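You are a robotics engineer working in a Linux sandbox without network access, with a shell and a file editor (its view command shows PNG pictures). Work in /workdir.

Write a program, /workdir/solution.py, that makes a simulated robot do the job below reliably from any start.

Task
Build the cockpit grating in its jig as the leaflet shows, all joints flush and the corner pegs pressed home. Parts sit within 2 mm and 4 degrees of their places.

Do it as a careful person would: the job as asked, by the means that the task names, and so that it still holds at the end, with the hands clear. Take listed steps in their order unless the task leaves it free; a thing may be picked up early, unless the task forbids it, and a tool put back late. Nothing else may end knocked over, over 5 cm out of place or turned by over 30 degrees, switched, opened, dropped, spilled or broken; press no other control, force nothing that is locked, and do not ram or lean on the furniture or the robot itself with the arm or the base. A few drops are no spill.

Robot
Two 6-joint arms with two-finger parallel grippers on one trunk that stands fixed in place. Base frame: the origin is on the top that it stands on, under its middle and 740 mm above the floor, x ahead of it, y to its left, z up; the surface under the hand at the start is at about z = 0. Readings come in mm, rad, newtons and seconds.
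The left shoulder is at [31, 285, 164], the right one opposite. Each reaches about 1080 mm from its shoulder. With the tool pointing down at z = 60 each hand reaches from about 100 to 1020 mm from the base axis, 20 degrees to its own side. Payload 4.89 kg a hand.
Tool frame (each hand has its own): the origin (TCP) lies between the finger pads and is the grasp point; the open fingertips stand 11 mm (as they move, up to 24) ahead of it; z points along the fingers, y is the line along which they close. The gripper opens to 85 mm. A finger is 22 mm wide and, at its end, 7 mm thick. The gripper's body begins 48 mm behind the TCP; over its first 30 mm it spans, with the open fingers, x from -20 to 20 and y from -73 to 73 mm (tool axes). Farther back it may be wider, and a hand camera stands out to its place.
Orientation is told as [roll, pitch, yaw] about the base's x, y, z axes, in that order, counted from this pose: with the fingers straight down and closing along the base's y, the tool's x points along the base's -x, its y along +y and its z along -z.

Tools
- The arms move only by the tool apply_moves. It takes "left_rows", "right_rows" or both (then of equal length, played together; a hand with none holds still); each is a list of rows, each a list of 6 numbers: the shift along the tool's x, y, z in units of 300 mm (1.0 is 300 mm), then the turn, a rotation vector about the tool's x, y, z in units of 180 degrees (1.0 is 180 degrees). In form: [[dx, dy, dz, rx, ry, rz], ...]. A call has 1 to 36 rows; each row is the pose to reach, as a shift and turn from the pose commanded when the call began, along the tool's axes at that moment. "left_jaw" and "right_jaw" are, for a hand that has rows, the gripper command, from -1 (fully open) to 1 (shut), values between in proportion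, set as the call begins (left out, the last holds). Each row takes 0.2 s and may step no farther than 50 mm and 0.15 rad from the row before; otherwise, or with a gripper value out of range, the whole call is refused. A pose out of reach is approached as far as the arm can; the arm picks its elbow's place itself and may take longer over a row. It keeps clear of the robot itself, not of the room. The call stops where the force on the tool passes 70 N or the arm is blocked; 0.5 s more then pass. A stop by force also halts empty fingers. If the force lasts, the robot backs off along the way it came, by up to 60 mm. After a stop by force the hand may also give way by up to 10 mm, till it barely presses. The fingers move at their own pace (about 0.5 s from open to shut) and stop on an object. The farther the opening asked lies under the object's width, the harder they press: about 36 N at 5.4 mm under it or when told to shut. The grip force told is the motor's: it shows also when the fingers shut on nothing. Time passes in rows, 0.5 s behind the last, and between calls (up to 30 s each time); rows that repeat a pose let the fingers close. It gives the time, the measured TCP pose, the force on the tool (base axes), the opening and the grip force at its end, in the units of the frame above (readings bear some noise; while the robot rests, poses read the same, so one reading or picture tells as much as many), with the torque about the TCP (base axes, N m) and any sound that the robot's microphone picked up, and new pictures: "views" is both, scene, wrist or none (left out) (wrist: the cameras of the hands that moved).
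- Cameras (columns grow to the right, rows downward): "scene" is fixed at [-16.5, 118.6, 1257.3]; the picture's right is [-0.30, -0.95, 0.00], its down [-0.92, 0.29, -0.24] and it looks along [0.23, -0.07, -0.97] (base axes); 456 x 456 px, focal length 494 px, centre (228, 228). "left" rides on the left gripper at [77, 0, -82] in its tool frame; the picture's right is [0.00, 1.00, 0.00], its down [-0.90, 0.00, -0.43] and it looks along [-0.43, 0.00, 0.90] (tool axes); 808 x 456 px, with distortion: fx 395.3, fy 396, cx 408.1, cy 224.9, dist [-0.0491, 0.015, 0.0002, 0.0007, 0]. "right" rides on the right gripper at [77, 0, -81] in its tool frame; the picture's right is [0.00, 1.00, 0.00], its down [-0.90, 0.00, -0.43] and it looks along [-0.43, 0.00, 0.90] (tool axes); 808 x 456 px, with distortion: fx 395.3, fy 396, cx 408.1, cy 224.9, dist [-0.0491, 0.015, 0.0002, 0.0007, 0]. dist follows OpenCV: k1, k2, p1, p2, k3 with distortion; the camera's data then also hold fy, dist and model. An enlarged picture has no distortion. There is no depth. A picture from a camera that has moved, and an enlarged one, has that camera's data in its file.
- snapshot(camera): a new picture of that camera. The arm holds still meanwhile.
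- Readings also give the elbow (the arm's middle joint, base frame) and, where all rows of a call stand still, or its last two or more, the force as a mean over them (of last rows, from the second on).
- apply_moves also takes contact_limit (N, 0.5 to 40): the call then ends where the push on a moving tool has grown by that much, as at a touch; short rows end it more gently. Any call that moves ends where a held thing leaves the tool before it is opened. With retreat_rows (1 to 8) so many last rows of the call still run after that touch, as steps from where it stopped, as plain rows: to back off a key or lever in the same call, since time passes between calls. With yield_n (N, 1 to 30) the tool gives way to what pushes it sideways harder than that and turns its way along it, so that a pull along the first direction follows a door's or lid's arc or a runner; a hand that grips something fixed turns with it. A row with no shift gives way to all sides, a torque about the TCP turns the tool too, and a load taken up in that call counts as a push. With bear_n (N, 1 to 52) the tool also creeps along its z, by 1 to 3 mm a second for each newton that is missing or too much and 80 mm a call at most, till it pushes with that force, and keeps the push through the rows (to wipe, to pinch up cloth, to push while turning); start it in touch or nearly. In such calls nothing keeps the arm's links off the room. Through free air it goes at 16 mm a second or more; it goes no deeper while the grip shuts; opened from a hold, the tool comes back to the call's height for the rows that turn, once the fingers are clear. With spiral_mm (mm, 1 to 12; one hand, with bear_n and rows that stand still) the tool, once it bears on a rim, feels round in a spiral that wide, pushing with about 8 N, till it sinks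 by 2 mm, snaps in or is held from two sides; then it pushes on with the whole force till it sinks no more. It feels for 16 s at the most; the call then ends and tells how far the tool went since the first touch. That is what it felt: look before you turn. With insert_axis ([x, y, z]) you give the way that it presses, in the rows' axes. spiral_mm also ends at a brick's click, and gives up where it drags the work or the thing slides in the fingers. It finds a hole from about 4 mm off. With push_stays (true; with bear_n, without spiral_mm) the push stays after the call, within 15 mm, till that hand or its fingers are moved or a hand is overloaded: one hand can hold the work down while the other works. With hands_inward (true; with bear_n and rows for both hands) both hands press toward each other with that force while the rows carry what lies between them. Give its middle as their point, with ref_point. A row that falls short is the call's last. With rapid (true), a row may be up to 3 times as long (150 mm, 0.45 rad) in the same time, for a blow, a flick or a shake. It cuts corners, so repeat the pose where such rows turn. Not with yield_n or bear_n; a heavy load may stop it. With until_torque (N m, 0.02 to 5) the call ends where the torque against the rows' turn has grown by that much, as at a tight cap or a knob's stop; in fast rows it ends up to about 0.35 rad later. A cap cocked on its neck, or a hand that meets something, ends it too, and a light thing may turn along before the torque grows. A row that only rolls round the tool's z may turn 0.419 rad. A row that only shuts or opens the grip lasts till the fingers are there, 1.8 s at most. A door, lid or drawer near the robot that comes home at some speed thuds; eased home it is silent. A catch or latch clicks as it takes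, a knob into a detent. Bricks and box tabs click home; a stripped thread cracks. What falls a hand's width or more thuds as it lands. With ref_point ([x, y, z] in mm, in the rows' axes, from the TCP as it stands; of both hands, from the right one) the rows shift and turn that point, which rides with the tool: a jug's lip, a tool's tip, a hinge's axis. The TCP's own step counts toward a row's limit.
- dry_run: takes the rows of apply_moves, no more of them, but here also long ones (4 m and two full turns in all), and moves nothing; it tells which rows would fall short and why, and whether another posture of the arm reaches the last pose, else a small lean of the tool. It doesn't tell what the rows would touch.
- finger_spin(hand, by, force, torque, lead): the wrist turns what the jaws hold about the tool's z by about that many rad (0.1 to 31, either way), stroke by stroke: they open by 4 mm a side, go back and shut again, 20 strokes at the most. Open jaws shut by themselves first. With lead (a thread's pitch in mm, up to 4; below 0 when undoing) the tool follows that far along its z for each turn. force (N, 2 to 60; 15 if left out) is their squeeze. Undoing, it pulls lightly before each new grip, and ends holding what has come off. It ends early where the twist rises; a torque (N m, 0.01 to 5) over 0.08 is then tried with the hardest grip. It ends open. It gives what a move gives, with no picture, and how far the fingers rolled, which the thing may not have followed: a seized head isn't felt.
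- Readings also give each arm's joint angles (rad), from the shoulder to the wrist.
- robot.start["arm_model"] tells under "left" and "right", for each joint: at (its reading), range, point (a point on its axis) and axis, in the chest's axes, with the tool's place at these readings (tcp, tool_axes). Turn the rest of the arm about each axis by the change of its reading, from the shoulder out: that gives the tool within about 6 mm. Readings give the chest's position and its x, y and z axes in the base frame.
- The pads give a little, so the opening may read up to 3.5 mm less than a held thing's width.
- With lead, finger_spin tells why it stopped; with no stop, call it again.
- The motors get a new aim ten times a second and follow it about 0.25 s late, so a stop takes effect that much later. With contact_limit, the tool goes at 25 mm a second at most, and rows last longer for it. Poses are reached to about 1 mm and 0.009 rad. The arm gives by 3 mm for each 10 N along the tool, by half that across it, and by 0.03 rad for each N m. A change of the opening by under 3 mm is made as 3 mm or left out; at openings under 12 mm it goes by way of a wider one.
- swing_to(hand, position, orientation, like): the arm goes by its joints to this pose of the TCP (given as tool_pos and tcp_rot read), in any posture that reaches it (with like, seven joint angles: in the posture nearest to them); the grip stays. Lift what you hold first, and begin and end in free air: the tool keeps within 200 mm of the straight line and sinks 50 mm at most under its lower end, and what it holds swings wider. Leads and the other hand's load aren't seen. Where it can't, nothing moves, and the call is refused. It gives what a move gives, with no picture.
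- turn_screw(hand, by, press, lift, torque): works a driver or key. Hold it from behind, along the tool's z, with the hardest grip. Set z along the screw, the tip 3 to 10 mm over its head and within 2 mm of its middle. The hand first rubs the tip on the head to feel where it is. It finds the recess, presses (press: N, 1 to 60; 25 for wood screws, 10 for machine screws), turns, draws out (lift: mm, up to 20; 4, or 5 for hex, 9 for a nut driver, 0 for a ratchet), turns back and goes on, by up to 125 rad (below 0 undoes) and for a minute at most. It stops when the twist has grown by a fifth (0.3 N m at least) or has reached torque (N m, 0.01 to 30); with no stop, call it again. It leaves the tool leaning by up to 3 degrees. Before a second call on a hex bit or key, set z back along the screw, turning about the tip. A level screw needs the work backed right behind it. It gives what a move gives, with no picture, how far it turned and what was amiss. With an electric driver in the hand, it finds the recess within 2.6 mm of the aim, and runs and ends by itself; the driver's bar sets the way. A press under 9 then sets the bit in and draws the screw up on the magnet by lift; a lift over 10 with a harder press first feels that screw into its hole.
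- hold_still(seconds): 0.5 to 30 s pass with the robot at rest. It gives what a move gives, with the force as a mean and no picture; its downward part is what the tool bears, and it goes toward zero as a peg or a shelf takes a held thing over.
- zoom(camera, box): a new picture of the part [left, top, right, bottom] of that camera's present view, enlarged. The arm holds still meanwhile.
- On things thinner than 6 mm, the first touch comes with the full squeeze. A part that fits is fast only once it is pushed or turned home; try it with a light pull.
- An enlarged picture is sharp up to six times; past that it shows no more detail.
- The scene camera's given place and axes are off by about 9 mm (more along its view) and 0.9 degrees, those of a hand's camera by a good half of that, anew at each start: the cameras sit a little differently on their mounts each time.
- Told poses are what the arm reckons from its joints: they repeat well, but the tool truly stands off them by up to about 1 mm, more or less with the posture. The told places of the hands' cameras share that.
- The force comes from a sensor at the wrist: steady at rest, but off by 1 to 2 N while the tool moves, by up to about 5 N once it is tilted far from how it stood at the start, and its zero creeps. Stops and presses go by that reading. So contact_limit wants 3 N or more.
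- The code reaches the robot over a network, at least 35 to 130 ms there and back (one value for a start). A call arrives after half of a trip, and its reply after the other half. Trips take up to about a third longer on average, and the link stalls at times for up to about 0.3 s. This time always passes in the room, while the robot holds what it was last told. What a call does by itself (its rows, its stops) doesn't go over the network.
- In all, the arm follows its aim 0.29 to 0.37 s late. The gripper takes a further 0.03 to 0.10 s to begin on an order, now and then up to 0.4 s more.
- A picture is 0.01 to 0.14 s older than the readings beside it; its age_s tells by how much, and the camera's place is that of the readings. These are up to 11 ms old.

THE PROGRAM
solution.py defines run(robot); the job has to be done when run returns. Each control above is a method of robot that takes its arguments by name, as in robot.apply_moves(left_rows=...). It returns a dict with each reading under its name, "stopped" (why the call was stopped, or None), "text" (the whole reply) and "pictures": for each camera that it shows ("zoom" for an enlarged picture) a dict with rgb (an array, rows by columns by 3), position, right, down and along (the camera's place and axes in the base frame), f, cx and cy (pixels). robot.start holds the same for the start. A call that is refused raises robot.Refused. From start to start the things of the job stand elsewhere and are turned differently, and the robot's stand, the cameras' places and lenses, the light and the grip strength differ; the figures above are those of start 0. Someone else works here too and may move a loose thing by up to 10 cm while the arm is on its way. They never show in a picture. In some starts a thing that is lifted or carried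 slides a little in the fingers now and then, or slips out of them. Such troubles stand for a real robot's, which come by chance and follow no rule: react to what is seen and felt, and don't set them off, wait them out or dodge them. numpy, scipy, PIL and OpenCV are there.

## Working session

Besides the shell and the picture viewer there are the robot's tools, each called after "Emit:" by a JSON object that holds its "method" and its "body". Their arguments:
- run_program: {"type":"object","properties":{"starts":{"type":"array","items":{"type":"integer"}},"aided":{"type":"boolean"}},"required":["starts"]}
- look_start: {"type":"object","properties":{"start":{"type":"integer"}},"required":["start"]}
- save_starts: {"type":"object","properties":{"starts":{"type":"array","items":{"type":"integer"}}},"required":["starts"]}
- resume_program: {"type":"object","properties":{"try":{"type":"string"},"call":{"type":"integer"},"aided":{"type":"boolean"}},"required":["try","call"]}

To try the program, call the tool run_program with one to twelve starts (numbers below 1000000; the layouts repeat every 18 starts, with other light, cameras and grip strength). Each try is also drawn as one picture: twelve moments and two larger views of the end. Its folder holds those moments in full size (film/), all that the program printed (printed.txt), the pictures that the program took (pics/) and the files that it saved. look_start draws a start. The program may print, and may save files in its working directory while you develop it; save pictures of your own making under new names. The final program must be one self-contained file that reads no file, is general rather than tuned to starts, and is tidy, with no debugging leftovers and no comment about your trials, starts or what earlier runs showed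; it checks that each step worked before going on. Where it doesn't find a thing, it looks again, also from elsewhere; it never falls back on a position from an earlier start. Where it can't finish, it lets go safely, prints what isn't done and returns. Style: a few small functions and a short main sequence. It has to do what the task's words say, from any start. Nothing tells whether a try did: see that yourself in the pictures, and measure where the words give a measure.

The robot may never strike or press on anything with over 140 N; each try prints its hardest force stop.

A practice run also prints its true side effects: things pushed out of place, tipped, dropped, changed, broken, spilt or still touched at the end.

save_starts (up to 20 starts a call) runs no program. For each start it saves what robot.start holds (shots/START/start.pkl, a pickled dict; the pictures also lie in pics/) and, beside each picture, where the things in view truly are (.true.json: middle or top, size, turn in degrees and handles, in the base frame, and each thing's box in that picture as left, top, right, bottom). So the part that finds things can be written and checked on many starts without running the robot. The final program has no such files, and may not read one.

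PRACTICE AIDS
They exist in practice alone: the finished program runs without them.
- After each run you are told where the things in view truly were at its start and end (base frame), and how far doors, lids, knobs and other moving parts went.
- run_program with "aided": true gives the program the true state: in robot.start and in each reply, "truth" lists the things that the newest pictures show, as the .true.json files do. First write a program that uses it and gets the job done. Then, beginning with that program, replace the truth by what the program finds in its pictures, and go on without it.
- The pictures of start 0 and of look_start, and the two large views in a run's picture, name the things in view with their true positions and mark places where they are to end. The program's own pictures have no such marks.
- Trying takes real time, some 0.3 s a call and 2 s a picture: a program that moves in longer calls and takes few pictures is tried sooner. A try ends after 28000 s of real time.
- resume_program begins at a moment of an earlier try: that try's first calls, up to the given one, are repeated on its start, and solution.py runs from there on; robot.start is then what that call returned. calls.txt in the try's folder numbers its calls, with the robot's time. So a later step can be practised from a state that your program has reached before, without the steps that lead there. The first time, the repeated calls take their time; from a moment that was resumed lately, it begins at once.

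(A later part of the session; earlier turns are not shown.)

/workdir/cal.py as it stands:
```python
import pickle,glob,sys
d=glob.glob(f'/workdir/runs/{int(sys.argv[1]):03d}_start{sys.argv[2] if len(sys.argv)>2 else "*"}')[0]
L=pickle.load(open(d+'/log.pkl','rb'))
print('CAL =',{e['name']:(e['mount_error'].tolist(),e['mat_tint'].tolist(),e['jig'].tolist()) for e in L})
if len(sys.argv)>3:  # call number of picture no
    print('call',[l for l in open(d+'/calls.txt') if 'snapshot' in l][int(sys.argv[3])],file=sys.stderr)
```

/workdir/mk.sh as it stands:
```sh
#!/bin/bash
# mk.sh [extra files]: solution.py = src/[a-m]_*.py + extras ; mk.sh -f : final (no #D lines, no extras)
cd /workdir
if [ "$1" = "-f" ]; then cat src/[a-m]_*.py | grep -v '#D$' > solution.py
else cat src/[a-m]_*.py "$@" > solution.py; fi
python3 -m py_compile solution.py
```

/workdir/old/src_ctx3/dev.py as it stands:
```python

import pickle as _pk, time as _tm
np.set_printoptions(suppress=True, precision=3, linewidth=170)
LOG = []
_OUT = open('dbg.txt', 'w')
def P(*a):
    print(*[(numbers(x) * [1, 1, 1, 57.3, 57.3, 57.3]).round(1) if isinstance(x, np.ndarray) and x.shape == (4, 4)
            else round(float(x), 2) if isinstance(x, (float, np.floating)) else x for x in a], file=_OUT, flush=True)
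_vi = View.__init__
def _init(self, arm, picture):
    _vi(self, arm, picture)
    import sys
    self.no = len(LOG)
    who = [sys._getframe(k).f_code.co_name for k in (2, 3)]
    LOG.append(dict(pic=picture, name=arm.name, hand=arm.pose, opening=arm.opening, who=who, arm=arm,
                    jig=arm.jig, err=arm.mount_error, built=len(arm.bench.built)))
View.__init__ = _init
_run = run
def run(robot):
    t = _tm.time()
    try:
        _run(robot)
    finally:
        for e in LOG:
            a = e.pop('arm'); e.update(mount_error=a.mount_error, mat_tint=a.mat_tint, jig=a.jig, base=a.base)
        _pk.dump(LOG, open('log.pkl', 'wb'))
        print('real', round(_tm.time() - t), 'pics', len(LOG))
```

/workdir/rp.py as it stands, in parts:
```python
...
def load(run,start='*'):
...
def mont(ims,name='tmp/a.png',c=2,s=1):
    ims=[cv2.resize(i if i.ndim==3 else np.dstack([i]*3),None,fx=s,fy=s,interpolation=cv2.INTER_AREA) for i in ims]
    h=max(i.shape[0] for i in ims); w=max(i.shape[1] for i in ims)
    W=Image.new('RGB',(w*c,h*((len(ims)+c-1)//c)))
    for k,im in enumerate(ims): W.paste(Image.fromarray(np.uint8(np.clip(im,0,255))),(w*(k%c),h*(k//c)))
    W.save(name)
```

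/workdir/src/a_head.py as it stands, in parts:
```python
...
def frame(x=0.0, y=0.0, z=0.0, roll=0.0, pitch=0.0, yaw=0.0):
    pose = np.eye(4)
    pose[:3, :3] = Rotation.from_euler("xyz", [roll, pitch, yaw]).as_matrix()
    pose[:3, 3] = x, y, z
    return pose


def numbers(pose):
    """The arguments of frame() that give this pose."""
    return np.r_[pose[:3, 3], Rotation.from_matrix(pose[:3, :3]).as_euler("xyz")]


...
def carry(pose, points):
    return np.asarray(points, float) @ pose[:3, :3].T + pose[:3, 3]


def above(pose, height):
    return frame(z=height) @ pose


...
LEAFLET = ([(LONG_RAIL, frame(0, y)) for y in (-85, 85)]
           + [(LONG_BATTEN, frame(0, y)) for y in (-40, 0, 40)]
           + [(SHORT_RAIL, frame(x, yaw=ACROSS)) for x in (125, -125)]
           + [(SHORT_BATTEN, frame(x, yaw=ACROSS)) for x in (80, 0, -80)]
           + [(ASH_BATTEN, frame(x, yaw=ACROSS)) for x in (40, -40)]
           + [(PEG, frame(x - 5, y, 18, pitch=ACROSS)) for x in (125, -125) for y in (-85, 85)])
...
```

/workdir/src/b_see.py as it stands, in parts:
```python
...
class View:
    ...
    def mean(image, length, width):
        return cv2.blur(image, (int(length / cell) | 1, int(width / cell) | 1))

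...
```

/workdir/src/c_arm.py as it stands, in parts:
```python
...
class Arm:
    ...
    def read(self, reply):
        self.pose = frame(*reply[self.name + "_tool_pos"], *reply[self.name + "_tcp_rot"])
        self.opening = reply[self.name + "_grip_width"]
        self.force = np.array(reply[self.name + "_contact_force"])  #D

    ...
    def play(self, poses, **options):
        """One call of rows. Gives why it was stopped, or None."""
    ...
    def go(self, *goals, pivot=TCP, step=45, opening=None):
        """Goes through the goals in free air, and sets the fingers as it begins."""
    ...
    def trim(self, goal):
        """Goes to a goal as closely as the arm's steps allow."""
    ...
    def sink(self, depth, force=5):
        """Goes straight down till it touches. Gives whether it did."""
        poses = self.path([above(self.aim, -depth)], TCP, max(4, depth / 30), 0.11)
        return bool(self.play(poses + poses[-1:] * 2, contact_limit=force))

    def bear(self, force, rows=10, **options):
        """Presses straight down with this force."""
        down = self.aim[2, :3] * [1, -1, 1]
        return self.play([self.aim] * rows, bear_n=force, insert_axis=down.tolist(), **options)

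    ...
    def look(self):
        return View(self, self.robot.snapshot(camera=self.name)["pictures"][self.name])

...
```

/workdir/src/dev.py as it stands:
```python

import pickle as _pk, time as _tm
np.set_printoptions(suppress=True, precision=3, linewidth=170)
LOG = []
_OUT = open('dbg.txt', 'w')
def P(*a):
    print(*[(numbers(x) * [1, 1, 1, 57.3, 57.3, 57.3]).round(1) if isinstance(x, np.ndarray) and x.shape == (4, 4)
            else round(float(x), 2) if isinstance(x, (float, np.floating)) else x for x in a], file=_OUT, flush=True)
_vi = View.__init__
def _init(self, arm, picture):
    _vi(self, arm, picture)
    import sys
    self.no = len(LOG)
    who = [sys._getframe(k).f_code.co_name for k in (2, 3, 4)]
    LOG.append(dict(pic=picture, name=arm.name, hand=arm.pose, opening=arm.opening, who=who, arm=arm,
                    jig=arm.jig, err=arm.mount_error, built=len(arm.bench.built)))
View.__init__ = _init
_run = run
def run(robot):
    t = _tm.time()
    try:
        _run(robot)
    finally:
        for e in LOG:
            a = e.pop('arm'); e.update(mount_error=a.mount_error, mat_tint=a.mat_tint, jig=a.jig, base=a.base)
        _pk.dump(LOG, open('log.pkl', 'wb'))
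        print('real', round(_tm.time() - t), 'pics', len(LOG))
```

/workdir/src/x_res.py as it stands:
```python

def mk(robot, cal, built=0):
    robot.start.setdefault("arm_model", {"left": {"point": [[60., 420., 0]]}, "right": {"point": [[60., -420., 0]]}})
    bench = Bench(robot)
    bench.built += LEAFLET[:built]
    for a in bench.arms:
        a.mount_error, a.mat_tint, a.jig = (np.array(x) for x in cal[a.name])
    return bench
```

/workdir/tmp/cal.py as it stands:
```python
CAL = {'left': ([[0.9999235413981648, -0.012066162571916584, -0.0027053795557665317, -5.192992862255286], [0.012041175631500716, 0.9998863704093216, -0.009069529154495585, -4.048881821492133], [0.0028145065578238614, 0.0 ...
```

View /workdir/tmp/a.png

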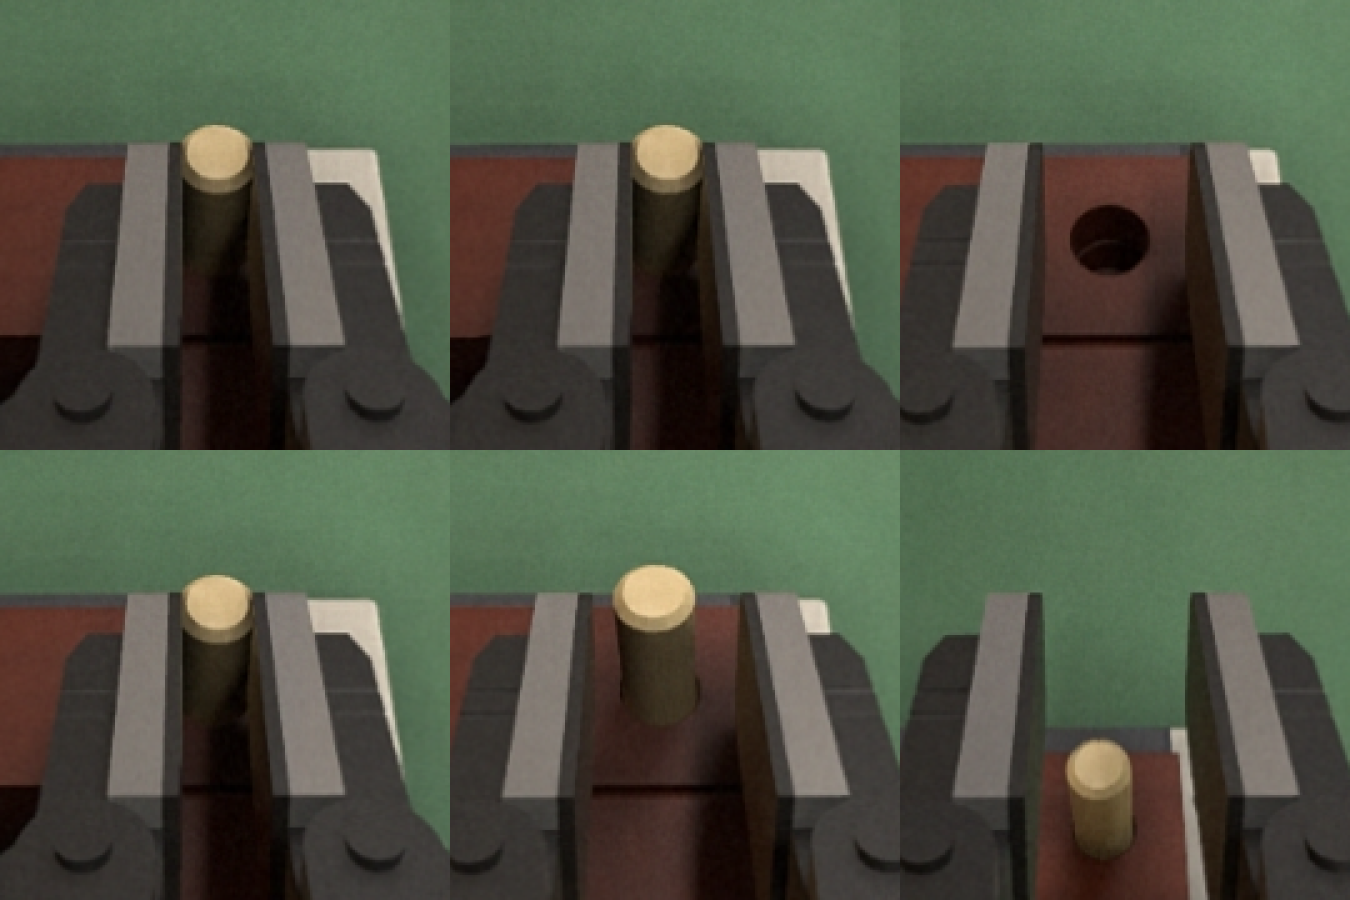

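```bash
cd /workdir && cat > tmp/x.py <<'E'
def run(robot):
    robot.start.update(robot.hold_still(seconds=0.5)) if 'left_tool_pos' not in robot.start else None
    bench = mk(robot, CAL, 15)
    R = bench.arms[1]
    import re
    def st(tag): P(tag, R.pose, R.opening, R.force, re.findall(r'right_moment: (.*)', R.text), re.findall(r'heard.*', R.text))
    R.go(); st('still')
    R.go(); st('still')
    R.play([R.aim] * 6, yield_n=1); st('yield')
    R.look()
    R.go(opening=18); st('open'); R.look()
    R.go(above(R.aim, 45)); st('up'); R.look()
    top = frame(*carry(R.jig @ LEAFLET[15][1], [-16,0,5]) + [0,0,24.1], yaw=numbers(R.aim)[5])
    R.go(above(top, 22), opening=0)
    R.sink(24, 4); P('touch', R.pose[2,3]-top[2,3], R.force)
E
./mk.sh src/x_res.py tmp/cal.py tmp/x.py src/dev.py
```

```text
(no output)
```

Emit:
{"method": "resume_program", "body": {"try": "runs/033_start8", "call": 798}}

```text
start 8: the program ran to its end; ended at 1504 s after 11 calls; force stops 0; side effects: none; picture: runs/039_start8/film.png
truly, at the start (base frame, mm): long frame rail middle [309.0, 339.0, 10.0], turned -4.0 degrees; long frame rail middle [313.0, 430.0, 10.0], turned 1.0 degrees; long batten middle [103.0, 139.0, 10.0], turned 86.0 degrees; long batten middle [320.0, 471.0, 10.0], turned 0.0 degrees; long batten middle [394.0, 539.0, 10.0], turned -14.0 degrees; short frame rail middle [195.0, 55.0, 10.0], turned -84.0 degrees; short frame rail middle [235.0, -86.0, 10.0], turned -1.0 degrees; short batten middle [295.0, -150.0, 10.0], turned -2.0 degrees; ash batten middle [295.0, -193.0, 10.0], turned 1.0 degrees; short batten middle [285.0, -240.0, 10.0], turned 1.0 degrees; ash batten middle [58.0, -198.0, 10.0], turned 81.0 degrees; short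 batten middle [279.0, -366.0, 10.0], turned 6.0 degrees; corner peg middle [621.0, -134.0, 5.0], turned -13.0 degrees; corner peg middle [237.0, -282.0, 5.0], turned 121.0 degrees; corner peg middle [291.0, -451.0, 5.0], turned -178.0 degrees; corner peg middle [523.0, -103.0, 5.0], turned 101.0 degrees
truly, at the end (base frame, mm): long frame rail middle [430.0, 100.0, 25.0], turned -90.0 degrees; long frame rail middle [260.0, 100.0, 25.0], turned -90.0 degrees; long batten middle [385.0, 100.0, 25.0], turned 90.0 degrees; long batten middle [305.0, 100.0, 25.0], turned -90.0 degrees; long batten middle [345.0, 100.0, 25.0], turned -90.0 degrees; short frame rail middle [345.0, -25.0, 25.0], turned 0.0 degrees; short frame rail middle [345.0, 225.0, 25.0], turned 0.0 degrees; short batten middle [345.0, 100.0, 25.0], turned 0.0 degrees; ash batten middle [345.0, 140.0, 25.0], turned 0.0 degrees; short batten middle [345.0, 20.0, 25.0], turned 0.0 degrees; ash batten middle [345.0, 60.0, 25.0], turned -180.0 degrees; short batten middle [345.0, 180.0, 25.0], turned 0.0 degrees; corner peg middle [247.0, -65.0, 5.0], turned -81.0 degrees; leaflet middle [636.0, 171.0, 133.0], turned -78.0 degrees
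real 10 pics 3
```

```bash
cd /workdir && cat runs/039_start8/dbg.txt
```

```text
still [259.5  -2.5  54.2   0.7  68.6  90.5] 10.1 [ 0.6 -2.2 14.7] ['[-0.1, -0.03, -0.18]'] []
still [259.5  -2.5  54.2   0.7  68.6  90.5] 10.1 [ 0.7 -2.2 14.9] ['[-0.07, -0.03, -0.21]'] []
yield [259.5  -2.5  54.2   0.7  68.6  90.5] 10.1 [ 0.6 -2.3 14.7] ['[-0.09, -0.04, -0.19]'] []
open [259.5  -2.4  54.3   0.6  68.7  90.4] 18.8 [ 1.2  0.2 -0.2] ['[-0.04, 0.09, -0.18]'] []
up [259.8  -2.6  99.2   0.6  68.7  90.4] 18.8 [ 1.5 -0.1 -0.8] ['[-0.06, 0.12, -0.27]'] []
touch -1.89 [-0.9  0.1  0.3]
```

```bash
cd /workdir && python3 -c "
from rp import *
V=load(33,8); W=load(33,10)
L=[V[k] for k in (84,91,95,101)]+[W[k] for k in (100,104,109,113)]
mont([v.rgb[230:390,350:490]*1.3 for v in L],c=4,s=2.8)
for v in L: P(v.arm.name, v.hand)
"
```

```text
left [429.4 202.1  77.8  -0.5  68.2 -90.3]
left [259.4 202.9  77.7  -0.3  68.3 -90.1]
right [430.3  -3.6  77.2   0.2  68.3  90.3]
right [260.3  -2.6  77.2  -0.5  68.2  89.4]
left [430.7 203.9  78.2   0.4  68.1 -89.5]
left [261.  203.5  77.7   0.2  68.1 -90. ]
left [430.1 -46.2  78.5   0.   68.1 -90.1]
right [259.6  -1.6  77.4   0.1  68.1  90. ]
```

View /workdir/tmp/a.png

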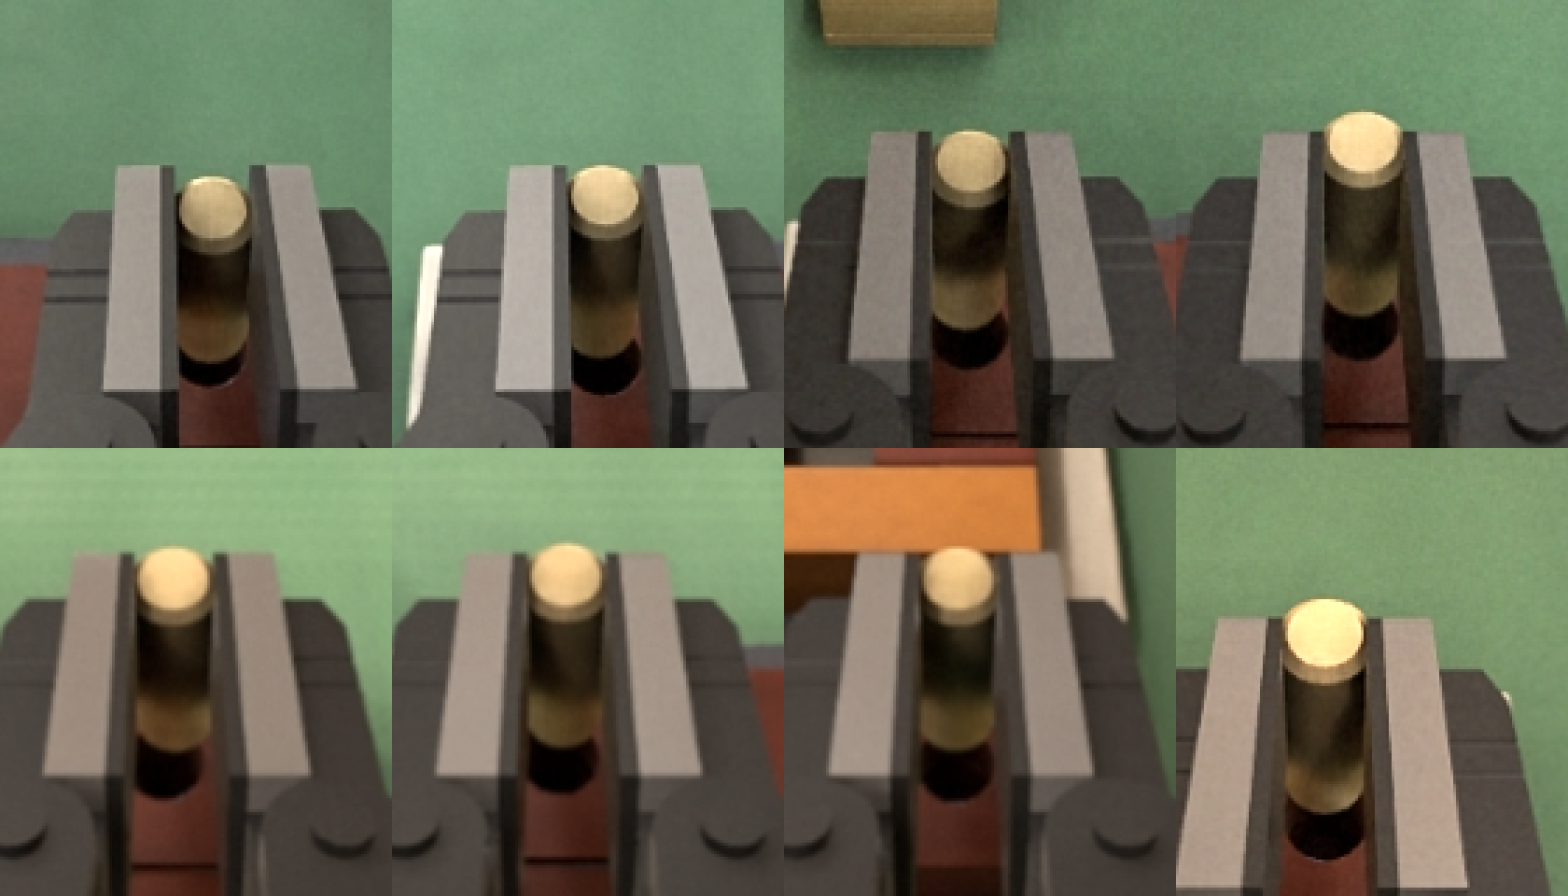

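```bash
cd /workdir && cat > tmp/x.py <<'E'
def run(robot):
    robot.start.update(robot.hold_still(seconds=0.5)) if 'left_tool_pos' not in robot.start else None
    bench = mk(robot, CAL, 15)
    R = bench.arms[1]
    def st(tag):
        M = []
        for k in range(4):
            r = robot.hold_still(seconds=0.5); R.read(r); M.append(np.r_[r['right_contact_force'], r['right_moment']])
        P(tag, R.pose, np.mean(M, 0).round(2))
    st('air')
    R.sink(8, 3); st('sink8')
    R.look()
    R.sink(5, 3); st('sink5')
    R.look()
    R.sink(3, 3); st('sink3')
    R.look()
    a = R.aim
    for dx, dy in ((0, 1), (0, 2), (0, 0), (0, -1), (0, -2), (0, 0), (1, 0), (2, 0), (0, 0), (-1, 0), (-2, 0), (0, 0)):
        R.go(frame(dx, dy) @ a); st((dx, dy))
    R.go(opening=18); st('open'); R.look()
E
./mk.sh src/x_res.py tmp/cal.py tmp/x.py src/dev.py
```

```text
(no output)
```

Emit:
{"method": "resume_program", "body": {"try": "runs/033_start8", "call": 796}}

```text
start 8: the program ran to its end; ended at 1579 s after 88 calls; force stops 0; side effects: none; picture: runs/040_start8/film.png
truly, at the start (base frame, mm): long frame rail middle [309.0, 339.0, 10.0], turned -4.0 degrees; long frame rail middle [313.0, 430.0, 10.0], turned 1.0 degrees; long batten middle [103.0, 139.0, 10.0], turned 86.0 degrees; long batten middle [320.0, 471.0, 10.0], turned 0.0 degrees; long batten middle [394.0, 539.0, 10.0], turned -14.0 degrees; short frame rail middle [195.0, 55.0, 10.0], turned -84.0 degrees; short frame rail middle [235.0, -86.0, 10.0], turned -1.0 degrees; short batten middle [295.0, -150.0, 10.0], turned -2.0 degrees; ash batten middle [295.0, -193.0, 10.0], turned 1.0 degrees; short batten middle [285.0, -240.0, 10.0], turned 1.0 degrees; ash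 batten middle [58.0, -198.0, 10.0], turned 81.0 degrees; short batten middle [279.0, -366.0, 10.0], turned 6.0 degrees; corner peg middle [621.0, -134.0, 5.0], turned -13.0 degrees; corner peg middle [237.0, -282.0, 5.0], turned 121.0 degrees; corner peg middle [291.0, -451.0, 5.0], turned -178.0 degrees; corner peg middle [523.0, -103.0, 5.0], turned 101.0 degrees
truly, at the end (base frame, mm): long frame rail middle [430.0, 100.0, 25.0], turned -90.0 degrees; long frame rail middle [260.0, 100.0, 25.0], turned -90.0 degrees; long batten middle [385.0, 100.0, 25.0], turned 90.0 degrees; long batten middle [305.0, 100.0, 25.0], turned -90.0 degrees; long batten middle [345.0, 100.0, 25.0], turned -90.0 degrees; short frame rail middle [344.0, -25.0, 25.0], turned 0.0 degrees; short frame rail middle [345.0, 225.0, 25.0], turned 0.0 degrees; short batten middle [345.0, 100.0, 25.0], turned 0.0 degrees; short batten middle [345.0, 20.0, 25.0], turned 0.0 degrees; ash batten middle [345.0, 60.0, 25.0], turned 180.0 degrees; short batten middle [345.0, 180.0, 25.0], turned 0.0 degrees; corner peg middle [261.0, -27.0, 45.0], turned 95.0 degrees; leaflet middle [636.0, 171.0, 133.0], turned -78.0 degrees
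real 63 pics 4
```

```bash
cd /workdir && cat runs/040_start8/dbg.txt; python3 -c "
from rp import *
V=load(40,8)
mont([v.rgb[230:390,350:490]*1.5 for v in V],c=4,s=2.8)"
```

```text
air [259.2  -2.6  69.    1.2  68.5  91. ] [ 1.1  -0.15 -0.78 -0.05  0.08 -0.17]
sink8 [259.4  -2.6  63.6   1.2  68.5  91. ] [ 1.1  -0.38 -0.32  0.02  0.1  -0.18]
sink5 [259.4  -2.6  63.1   1.2  68.5  91. ] [ 1.23 -0.15 -0.82 -0.04  0.1  -0.2 ]
sink3 [259.5  -2.6  60.    1.2  68.5  91. ] [ 1.08 -0.65 -0.6   0.    0.09 -0.17]
(0, 1) [259.9  -1.8  59.9   1.2  68.5  91. ] [ 1.42 -1.18 -0.98 -0.06  0.1  -0.22]
(0, 2) [259.6  -1.   59.9   1.1  68.6  90.9] [ 2.68 -2.35 -0.85 -0.08  0.08 -0.2 ]
(0, 0) [259.6  -2.   59.9   1.1  68.5  90.9] [ 2.72 -0.2  -0.77 -0.02  0.1  -0.24]
(0, -1) [259.5  -3.5  59.9   1.   68.4  90.9] [ 2.48  1.25 -0.77 -0.03  0.07 -0.17]
(0, -2) [259.5  -3.9  59.8   1.   68.4  90.9] [ 3.15  1.55 -0.92 -0.04  0.07 -0.19]
(0, 0) [259.8  -3.1  60.    1.2  68.5  91. ] [ 1.18 -0.6  -0.82 -0.04  0.1  -0.2 ]
(1, 0) [259.8  -3.1  60.    1.2  68.5  91. ] [ 1.   -0.98 -0.7   0.    0.09 -0.17]
(2, 0) [261.1  -2.5  59.9   1.3  68.5  91.1] [ 0.6  -0.5  -0.85 -0.06  0.11 -0.22]
(0, 0) [259.7  -2.9  60.7   1.2  68.5  91. ] [ 1.58 -0.58 -1.1  -0.08  0.11 -0.22]
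(-1, 0) [259.2  -2.7  59.9   0.9  68.5  90.8] [ 4.22 -0.02 -0.5  -0.04  0.06 -0.2 ]
(-2, 0) [258.3  -2.8  59.8   0.4  68.4  90.5] [ 7.3   0.   -0.57 -0.05 -0.06 -0.06]
(0, 0) [258.8  -2.8  59.7   1.1  68.5  90.9] [ 2.52 -0.45 -0.98 -0.06  0.08 -0.19]
open [258.8  -2.8  59.7   1.1  68.5  90.9] [ 1.55 -0.45 -0.82 -0.04  0.12 -0.23]
```

View /workdir/tmp/a.png

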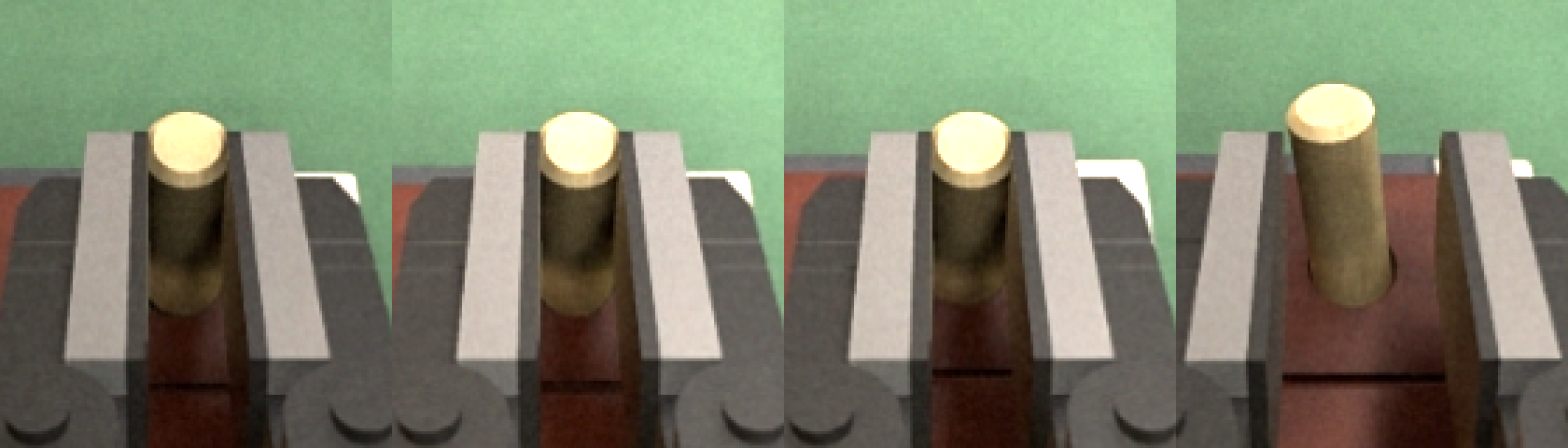

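```bash
cd /workdir && cat > tmp/x.py <<'E'
def run(robot):
    robot.start.update(robot.hold_still(seconds=0.5)) if 'left_tool_pos' not in robot.start else None
    bench = mk(robot, CAL, 15)
    R = bench.arms[1]
    def st(tag):
        t = [l[:200] for l in R.text.split('\n') if not l.startswith(('left','right','chest'))]
        M = []
        for k in range(4):
            r = robot.hold_still(seconds=0.5); R.read(r); M.append(np.r_[r['right_contact_force'], r['right_moment']])
        P(tag, R.pose, np.mean(M, 0).round(2), t)
    st('air')
    try:
        R.bear(10, rows=20, yield_n=2); st('bear yield')
    except Trouble as t:
        P(t)
        R.play([above(R.aim, -k) for k in range(1, 17)], yield_n=2); st('rows yield')
    R.look()
    R.go(opening=18); st('open'); R.look()
    R.go(above(R.aim, 45))
    top = frame(*carry(R.jig @ LEAFLET[15][1], [-16,0,5]) + [0,0,24.1], yaw=numbers(R.aim)[5])
    R.go(above(top, 22), opening=0)
    R.sink(24, 4); P('touch', R.pose[2,3]-top[2,3], R.force)
E
./mk.sh src/x_res.py tmp/cal.py tmp/x.py src/dev.py
```

```text
(no output)
```

Emit:
{"method": "resume_program", "body": {"try": "runs/033_start8", "call": 796}}

```text
start 8: the program ran to its end; ended at 1511 s after 20 calls; force stops 0; side effects: none; picture: runs/041_start8/film.png
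truly, at the start (base frame, mm): long frame rail middle [309.0, 339.0, 10.0], turned -4.0 degrees; long frame rail middle [313.0, 430.0, 10.0], turned 1.0 degrees; long batten middle [103.0, 139.0, 10.0], turned 86.0 degrees; long batten middle [320.0, 471.0, 10.0], turned 0.0 degrees; long batten middle [394.0, 539.0, 10.0], turned -14.0 degrees; short frame rail middle [195.0, 55.0, 10.0], turned -84.0 degrees; short frame rail middle [235.0, -86.0, 10.0], turned -1.0 degrees; short batten middle [295.0, -150.0, 10.0], turned -2.0 degrees; ash batten middle [295.0, -193.0, 10.0], turned 1.0 degrees; short batten middle [285.0, -240.0, 10.0], turned 1.0 degrees; ash batten middle [58.0, -198.0, 10.0], turned 81.0 degrees; short batten middle [279.0, -366.0, 10.0], turned 6.0 degrees; corner peg middle [621.0, -134.0, 5.0], turned -13.0 degrees; corner peg middle [237.0, -282.0, 5.0], turned 121.0 degrees; corner peg middle [291.0, -451.0, 5.0], turned -178.0 degrees; corner peg middle [523.0, -103.0, 5.0], turned 101.0 degrees
truly, at the end (base frame, mm): long frame rail middle [430.0, 100.0, 25.0], turned -90.0 degrees; long frame rail middle [260.0, 100.0, 25.0], turned -90.0 degrees; long batten middle [385.0, 100.0, 25.0], turned 90.0 degrees; long batten middle [305.0, 100.0, 25.0], turned -90.0 degrees; long batten middle [345.0, 100.0, 25.0], turned -90.0 degrees; short frame rail middle [345.0, -25.0, 25.0], turned 0.0 degrees; short frame rail middle [345.0, 225.0, 25.0], turned 0.0 degrees; short batten middle [345.0, 100.0, 25.0], turned 0.0 degrees; ash batten middle [345.0, 140.0, 25.0], turned 0.0 degrees; short batten middle [345.0, 20.0, 25.0], turned 0.0 degrees; ash batten middle [345.0, 60.0, 25.0], turned -180.0 degrees; short batten middle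 [345.0, 180.0, 25.0], turned 0.0 degrees; corner peg middle [260.0, -25.0, 38.0], turned 92.0 degrees; leaflet middle [636.0, 171.0, 133.0], turned -78.0 degrees
real 19 pics 2
```

```bash
cd /workdir && cat runs/041_start8/dbg.txt
```

```text
air [259.2  -2.6  69.    1.2  68.5  91. ] [ 1.1  -0.15 -0.78 -0.05  0.08 -0.17] ['']
bear yield [259.5  -2.9  54.2   0.5  68.6  90.4] [ 0.88 -2.08 11.55  0.02 -0.02 -0.19] ['time: 1491.6']
open [259.5  -2.9  54.3   0.9  68.7  90.7] [ 1.2  -0.32 -0.18  0.01  0.09 -0.19] ['time: 1498.5']
touch 6.01 [-0.2  0.5 -0.1]
```

```bash
cd /workdir && cat > tmp/x.py <<'E'
def run(robot):
    robot.start.update(robot.hold_still(seconds=0.5)) if 'left_tool_pos' not in robot.start else None
    bench = mk(robot, CAL, 15)
    R = bench.arms[1]
    rng = np.random.default_rng(1)
    home = frame(260.4, -2.8, 48.4, 0, np.pi / 2 - 0.38, np.pi / 2)
    def peg():
        T = robot.snapshot(camera='right')['truth']
        T = T if isinstance(T, list) else T['things']
        c = [np.array(t['centre']) for t in T if t['name'] == 'corner peg']
        c = [p for p in c if norm(p[:2] - [260, -25]) < 8 and p[2] > 30]
        return c[0] if c else None
    def m0(): R.bear(12); R.bear(12)
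    def m1(): R.bear(10, rows=20, yield_n=2)
    def m2(): R.bear(12); R.bear(12, spiral_mm=2)
    def m3(): R.bear(5, rows=20, yield_n=1.5)
    R.bear(10, rows=20, yield_n=2); R.go(opening=18)
    for k in range(20):
        off = rng.uniform(-1.3, 1.3, 2); ax = rng.uniform(-1.2, 1.2)
        for m in (m1, m3, m0):
            p = peg()
            if p is None: return
            R.go(above(home, 8)); R.trim(above(home, max(6.2, p[2] - 33 + 1.2 + ax))); R.go(opening=0); R.go()
            R.go(above(home, 23)); R.trim(frame(*off) @ above(home, 21))
            at = R.pose[:3, 3] - home[:3, 3]
            m(); st = R.pose[:3, 3] - home[:3, 3]; f = R.force
            R.go(opening=18)
            P(m.__name__, at[:2].round(1), st.round(1), f, peg())
E
./mk.sh src/x_res.py tmp/cal.py tmp/x.py src/dev.py
```

```text
(no output)
```

Emit:
{"method": "resume_program", "body": {"try": "runs/033_start8", "call": 796, "aided": true}}

```text
start 8: the program ran to its end; ended at 1523 s after 26 calls; force stops 0; side effects: none; picture: runs/042_start8/film.png
truly, at the start (base frame, mm): long frame rail middle [309.0, 339.0, 10.0], turned -4.0 degrees; long frame rail middle [313.0, 430.0, 10.0], turned 1.0 degrees; long batten middle [103.0, 139.0, 10.0], turned 86.0 degrees; long batten middle [320.0, 471.0, 10.0], turned 0.0 degrees; long batten middle [394.0, 539.0, 10.0], turned -14.0 degrees; short frame rail middle [195.0, 55.0, 10.0], turned -84.0 degrees; short frame rail middle [235.0, -86.0, 10.0], turned -1.0 degrees; short batten middle [295.0, -150.0, 10.0], turned -2.0 degrees; ash batten middle [295.0, -193.0, 10.0], turned 1.0 degrees; short batten middle [285.0, -240.0, 10.0], turned 1.0 degrees; ash batten middle [58.0, -198.0, 10.0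], turned 81.0 degrees; short batten middle [279.0, -366.0, 10.0], turned 6.0 degrees; corner peg middle [621.0, -134.0, 5.0], turned -13.0 degrees; corner peg middle [237.0, -282.0, 5.0], turned 121.0 degrees; corner peg middle [291.0, -451.0, 5.0], turned -178.0 degrees; corner peg middle [523.0, -103.0, 5.0], turned 101.0 degrees
truly, at the end (base frame, mm): long frame rail middle [430.0, 100.0, 25.0], turned -90.0 degrees; long frame rail middle [260.0, 100.0, 25.0], turned -90.0 degrees; long batten middle [385.0, 100.0, 25.0], turned 90.0 degrees; long batten middle [305.0, 100.0, 25.0], turned -90.0 degrees; long batten middle [345.0, 100.0, 25.0], turned -90.0 degrees; short frame rail middle [345.0, -25.0, 25.0], turned 0.0 degrees; short frame rail middle [345.0, 225.0, 25.0], turned 0.0 degrees; short batten middle [345.0, 100.0, 25.0], turned 0.0 degrees; short batten middle [345.0, 20.0, 25.0], turned 0.0 degrees; ash batten middle [345.0, 60.0, 25.0], turned 180.0 degrees; short batten middle [345.0, 180.0, 25.0], turned 0.0 degrees; corner peg middle [260.0, -11.0, 40.0], turned 0.0 degrees; leaflet middle [636.0, 171.0, 133.0], turned -78.0 degrees
real 28 pics 0
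```

```bash
cd /workdir && cat runs/042_start8/dbg.txt; tail -3 runs/042_start8/printed.txt
```

```text
m1 [0.3 0.6] [-0.4  1.1  5.8] [ 0.8 -1.5  8. ] [260. -24.  38.]
m3 [0.  1.4] [-0.4  1.  15.3] [ 2.  -1.  -0.8] None
real 28 pics 0
```

```bash
cd /workdir && python3 - <<'E'
s=open('tmp/x.py').read()
s=s.replace("def m3(): R.bear(5, rows=20, yield_n=1.5)","def m3(): R.play([above(R.aim, -k * (R.pose[2, 3] - 54.9) / 12) for k in [*range(1, 13), 12, 12]], yield_n=2)")
s=s.replace("            R.go(opening=18)\n            P(m","            if st[2] > 8: m0()\n            R.go(opening=18)\n            P(m")
open('tmp/x.py','w').write(s)
E
./mk.sh src/x_res.py tmp/cal.py tmp/x.py src/dev.py
```

```text
(no output)
```

Emit:
{"method": "resume_program", "body": {"try": "runs/033_start8", "call": 796, "aided": true}}

```text
start 8: the program ran to its end; ended at 1599 s after 76 calls; force stops 0; side effects: none; picture: runs/043_start8/film.png
truly, at the start (base frame, mm): long frame rail middle [309.0, 339.0, 10.0], turned -4.0 degrees; long frame rail middle [313.0, 430.0, 10.0], turned 1.0 degrees; long batten middle [103.0, 139.0, 10.0], turned 86.0 degrees; long batten middle [320.0, 471.0, 10.0], turned 0.0 degrees; long batten middle [394.0, 539.0, 10.0], turned -14.0 degrees; short frame rail middle [195.0, 55.0, 10.0], turned -84.0 degrees; short frame rail middle [235.0, -86.0, 10.0], turned -1.0 degrees; short batten middle [295.0, -150.0, 10.0], turned -2.0 degrees; ash batten middle [295.0, -193.0, 10.0], turned 1.0 degrees; short batten middle [285.0, -240.0, 10.0], turned 1.0 degrees; ash batten middle [58.0, -198.0, 10.0], turned 81.0 degrees; short batten middle [279.0, -366.0, 10.0], turned 6.0 degrees; corner peg middle [621.0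, -134.0, 5.0], turned -13.0 degrees; corner peg middle [237.0, -282.0, 5.0], turned 121.0 degrees; corner peg middle [291.0, -451.0, 5.0], turned -178.0 degrees; corner peg middle [523.0, -103.0, 5.0], turned 101.0 degrees
truly, at the end (base frame, mm): long frame rail middle [430.0, 100.0, 25.0], turned -90.0 degrees; long frame rail middle [260.0, 100.0, 25.0], turned -90.0 degrees; long batten middle [385.0, 100.0, 25.0], turned 90.0 degrees; long batten middle [305.0, 100.0, 25.0], turned -90.0 degrees; long batten middle [345.0, 100.0, 25.0], turned -90.0 degrees; short frame rail middle [345.0, -25.0, 25.0], turned 0.0 degrees; short frame rail middle [345.0, 225.0, 25.0], turned 0.0 degrees; short batten middle [345.0, 100.0, 25.0], turned 0.0 degrees; short batten middle [345.0, 20.0, 25.0], turned 0.0 degrees; ash batten middle [345.0, 60.0, 25.0], turned 180.0 degrees; short batten middle [345.0, 180.0, 25.0], turned 0.0 degrees; corner peg middle [379.0, -177.0, 5.0], turned 159.0 degrees; leaflet middle [636.0, 171.0, 133.0], turned -78.0 degrees
real 67 pics 0
```

```bash
cd /workdir && cat runs/043_start8/dbg.txt; tail -3 runs/043_start8/printed.txt
```

```text
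m1 [0.3 0.6] [-0.4  1.1  5.8] [ 0.8 -1.5  8. ] [260. -24.  38.]
m3 [0.  1.4] [-0.4  1.1  7.2] [ 2.1 -0.6 -0.5] [260. -24.  41.]
m0 [-0.4  0.8] [-0.4  0.4  5.7] [ 0.  -4.4 12. ] [260. -19.  45.]
m1 [ 1.7 -0.9] [ 0.5 -0.3 11.7] [ 2.  -1.2  8.3] [260. -21.  45.]
m3 [ 1.3 -0.3] [ 0.3  0.1 11.5] [ 1.7 -0.3  1.1] None
real 67 pics 0
```

```bash
cd /workdir
cat > tmp/x.py <<'E'
def run(robot):
    robot.start.update(robot.hold_still(seconds=0.5)) if 'left_tool_pos' not in robot.start else None
    bench = mk(robot, CAL, 15)
    R = bench.arms[1]
    rng = np.random.default_rng(1)
    def peg():
        T = robot.snapshot(camera='right')['truth']
        T = T if isinstance(T, list) else T['things']
        c = [np.array(t['centre']) for t in T if t['name'] == 'corner peg']
        c = [p for p in c if norm(p[:2] - [260, -25]) < 8 and p[2] > 30]
        return c[0] if c else None
    R.bear(10, rows=20, yield_n=2); R.go(opening=18); R.go(above(R.aim, 45))
    xy = carry(R.jig @ LEAFLET[15][1], [-16, 0, 5]); P(xy)
    home = frame(*xy + [0, 0, 24.1 - 9])
    for k in range(10):
        off = rng.uniform(-1.5, 1.5, 2)
        R.go(above(home, 35)); p = peg()
        if p is None: return
        R.trim(above(home, p[2] - 33)); R.go(opening=0); R.go(); w = R.opening
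        R.go(above(home, 23)); R.trim(frame(*off) @ above(home, 21))
        if k == 0: R.look()
        at = R.pose[:3, 3] - home[:3, 3]
        R.bear(9); st = R.pose[:3, 3] - home[:3, 3]; f = R.force
        R.bear(9); st2 = R.pose[:3, 3] - home[:3, 3]
        if k == 9 or st2[2] > 8:
            for F in (15, 20, 25, 30):
                R.bear(F, rows=6); P(F, R.pose[:3, 3] - home[:3, 3], R.force, 'snap' in R.text, peg())
        R.go(opening=18)
        P(w, at[:2].round(1), st.round(1), f, st2.round(1), R.force, peg())
E
./mk.sh src/x_res.py tmp/cal.py tmp/x.py src/dev.py
```

```text
(no output)
```

Emit:
{"method": "resume_program", "body": {"try": "runs/033_start8", "call": 796, "aided": true}}

```text
start 8: the program ran to its end; ended at 1708 s after 159 calls; force stops 0; side effects: none; picture: runs/044_start8/film.png
truly, at the start (base frame, mm): long frame rail middle [309.0, 339.0, 10.0], turned -4.0 degrees; long frame rail middle [313.0, 430.0, 10.0], turned 1.0 degrees; long batten middle [103.0, 139.0, 10.0], turned 86.0 degrees; long batten middle [320.0, 471.0, 10.0], turned 0.0 degrees; long batten middle [394.0, 539.0, 10.0], turned -14.0 degrees; short frame rail middle [195.0, 55.0, 10.0], turned -84.0 degrees; short frame rail middle [235.0, -86.0, 10.0], turned -1.0 degrees; short batten middle [295.0, -150.0, 10.0], turned -2.0 degrees; ash batten middle [295.0, -193.0, 10.0], turned 1.0 degrees; short batten middle [285.0, -240.0, 10.0], turned 1.0 degrees; ash batten middle [58.0, -198.0, 10.0], turned 81.0 degrees; short batten middle [279.0, -366.0, 10.0], turned 6.0 degrees; corner peg middle [621.0, -134.0, 5.0], turned -13.0 degrees; corner peg middle [237.0, -282.0, 5.0], turned 121.0 degrees; corner peg middle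 [291.0, -451.0, 5.0], turned -178.0 degrees; corner peg middle [523.0, -103.0, 5.0], turned 101.0 degrees
truly, at the end (base frame, mm): long frame rail middle [430.0, 100.0, 25.0], turned -90.0 degrees; long frame rail middle [260.0, 100.0, 25.0], turned -90.0 degrees; long batten middle [385.0, 100.0, 25.0], turned 90.0 degrees; long batten middle [305.0, 100.0, 25.0], turned -90.0 degrees; long batten middle [345.0, 100.0, 25.0], turned -90.0 degrees; short frame rail middle [345.0, -25.0, 25.0], turned 0.0 degrees; short frame rail middle [345.0, 225.0, 25.0], turned 0.0 degrees; short batten middle [345.0, 100.0, 25.0], turned 0.0 degrees; ash batten middle [345.0, 140.0, 25.0], turned 0.0 degrees; short batten middle [345.0, 20.0, 25.0], turned 0.0 degrees; ash batten middle [345.0, 60.0, 25.0], turned -180.0 degrees; short batten middle [345.0, 180.0, 25.0], turned 0.0 degrees; corner peg middle [259.0, -25.0, 34.0], turned 103.0 degrees; leaflet middle [636.0, 171.0, 133.0], turned -78.0 degrees
real 195 pics 1
```

```bash
cd /workdir && cat runs/044_start8/dbg.txt; tail -3 runs/044_start8/printed.txt
```

```text
[260.687 -25.162  48.986]
15 [0.913 1.262 4.114] [-1.9 -1.9 11.3] False [260. -24.  37.]
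20 [ 1.213  1.062 -0.286] [-2.5 -4.2 19.2] True [261. -24.  33.]
25 [ 1.413  1.062 -3.886] [-0.9 -4.7 20.8] False [261. -24.  33.]
30 [ 1.313  0.962 -4.986] [-3.6 -6.6 30.9] False [261. -24.  33.]
10.1 [0.5 1. ] [ 1.   1.6 16.6] [-2.5 -1.8  8.1] [ 1.2  1.3 16. ] [-0.5  0.4 -0.3] [260. -24.  33.]
10.1 [-0.7  1.4] [-2.5  1.   4.2] [ 3.8 -2.7 -0.1] [-2.8  0.9 -0.1] [-0.7  0.1 -0.2] [259. -24.  33.]
10.1 [0.  0.3] [0.3 0.1 0. ] [ 1.7 -0.7  1.2] [ 0.3  0.3 -0.2] [-0.5  0.6  0.3] [259. -25.  34.]
10.1 [ 0.5 -0.2] [-0.2 -0.   4.7] [ 5.6 -0.4  6.2] [-0.6 -0.3  0.7] [-0.7  0.4 -0.3] [259. -25.  33.]
10.1 [ 0.5 -1.1] [ 0.8 -0.8  5.7] [-0.1  3.7  6.4] [ 0.9 -0.9  1. ] [ 0.   0.5 -0.2] [259. -25.  33.]
10.1 [0.9 0.4] [ 0.5  0.4 -0.6] [-2.5 -1.3  7.9] [ 0.5  0.5 -0.6] [-0.7  0.8  0.1] [260. -25.  33.]
10.1 [-0.4  0.7] [-0.1  0.6 -0.1] [-1.4 -1.   7.5] [ 0.   0.7 -0.1] [-0.8  0.8  0. ] [259. -24.  33.]
10.1 [-1.4 -0. ] [-1.9  0.1  4.7] [ 5.3 -0.7  6.8] [-2.9 -0.3  0.8] [-0.3  0.8 -0.4] [259. -25.  34.]
10.1 [-0.7 -0.4] [-3.7 -0.7  4.6] [7.5 2.  3.2] [-4.  -0.6  1.9] [-0.4 -0.1 -0.1] [259. -25.  34.]
15 [-4.287 -1.138  1.014] [5.9 3.5 2.2] False [257. -26.  34.]
20 [-4.487 -0.438 -0.686] [ 1.2  3.1 18.1] False [257. -25.  33.]
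25 [-4.487 -0.338 -0.886] [-0.6  1.8 24.1] False [257. -25.  33.]
30 [-4.287 -0.238 -1.186] [-0.1  1.2 27.5] False [257. -25.  33.]
9.5 [-1.4 -0.8] [-3.5 -1.1  7.6] [8.3 1.  7.9] [-2.9 -1.1  6.5] [-0.2  0.7 -0.4] [259. -25.  34.]
real 195 pics 1
```

```bash
cd /workdir
python3 -c "
from rp import *
V=load(44,8)
mont([V[0].rgb, cv2.resize(V[0].rgb[170:398,310:510],None,fx=2,fy=2)],c=2)"
```

```text
(no output)
```

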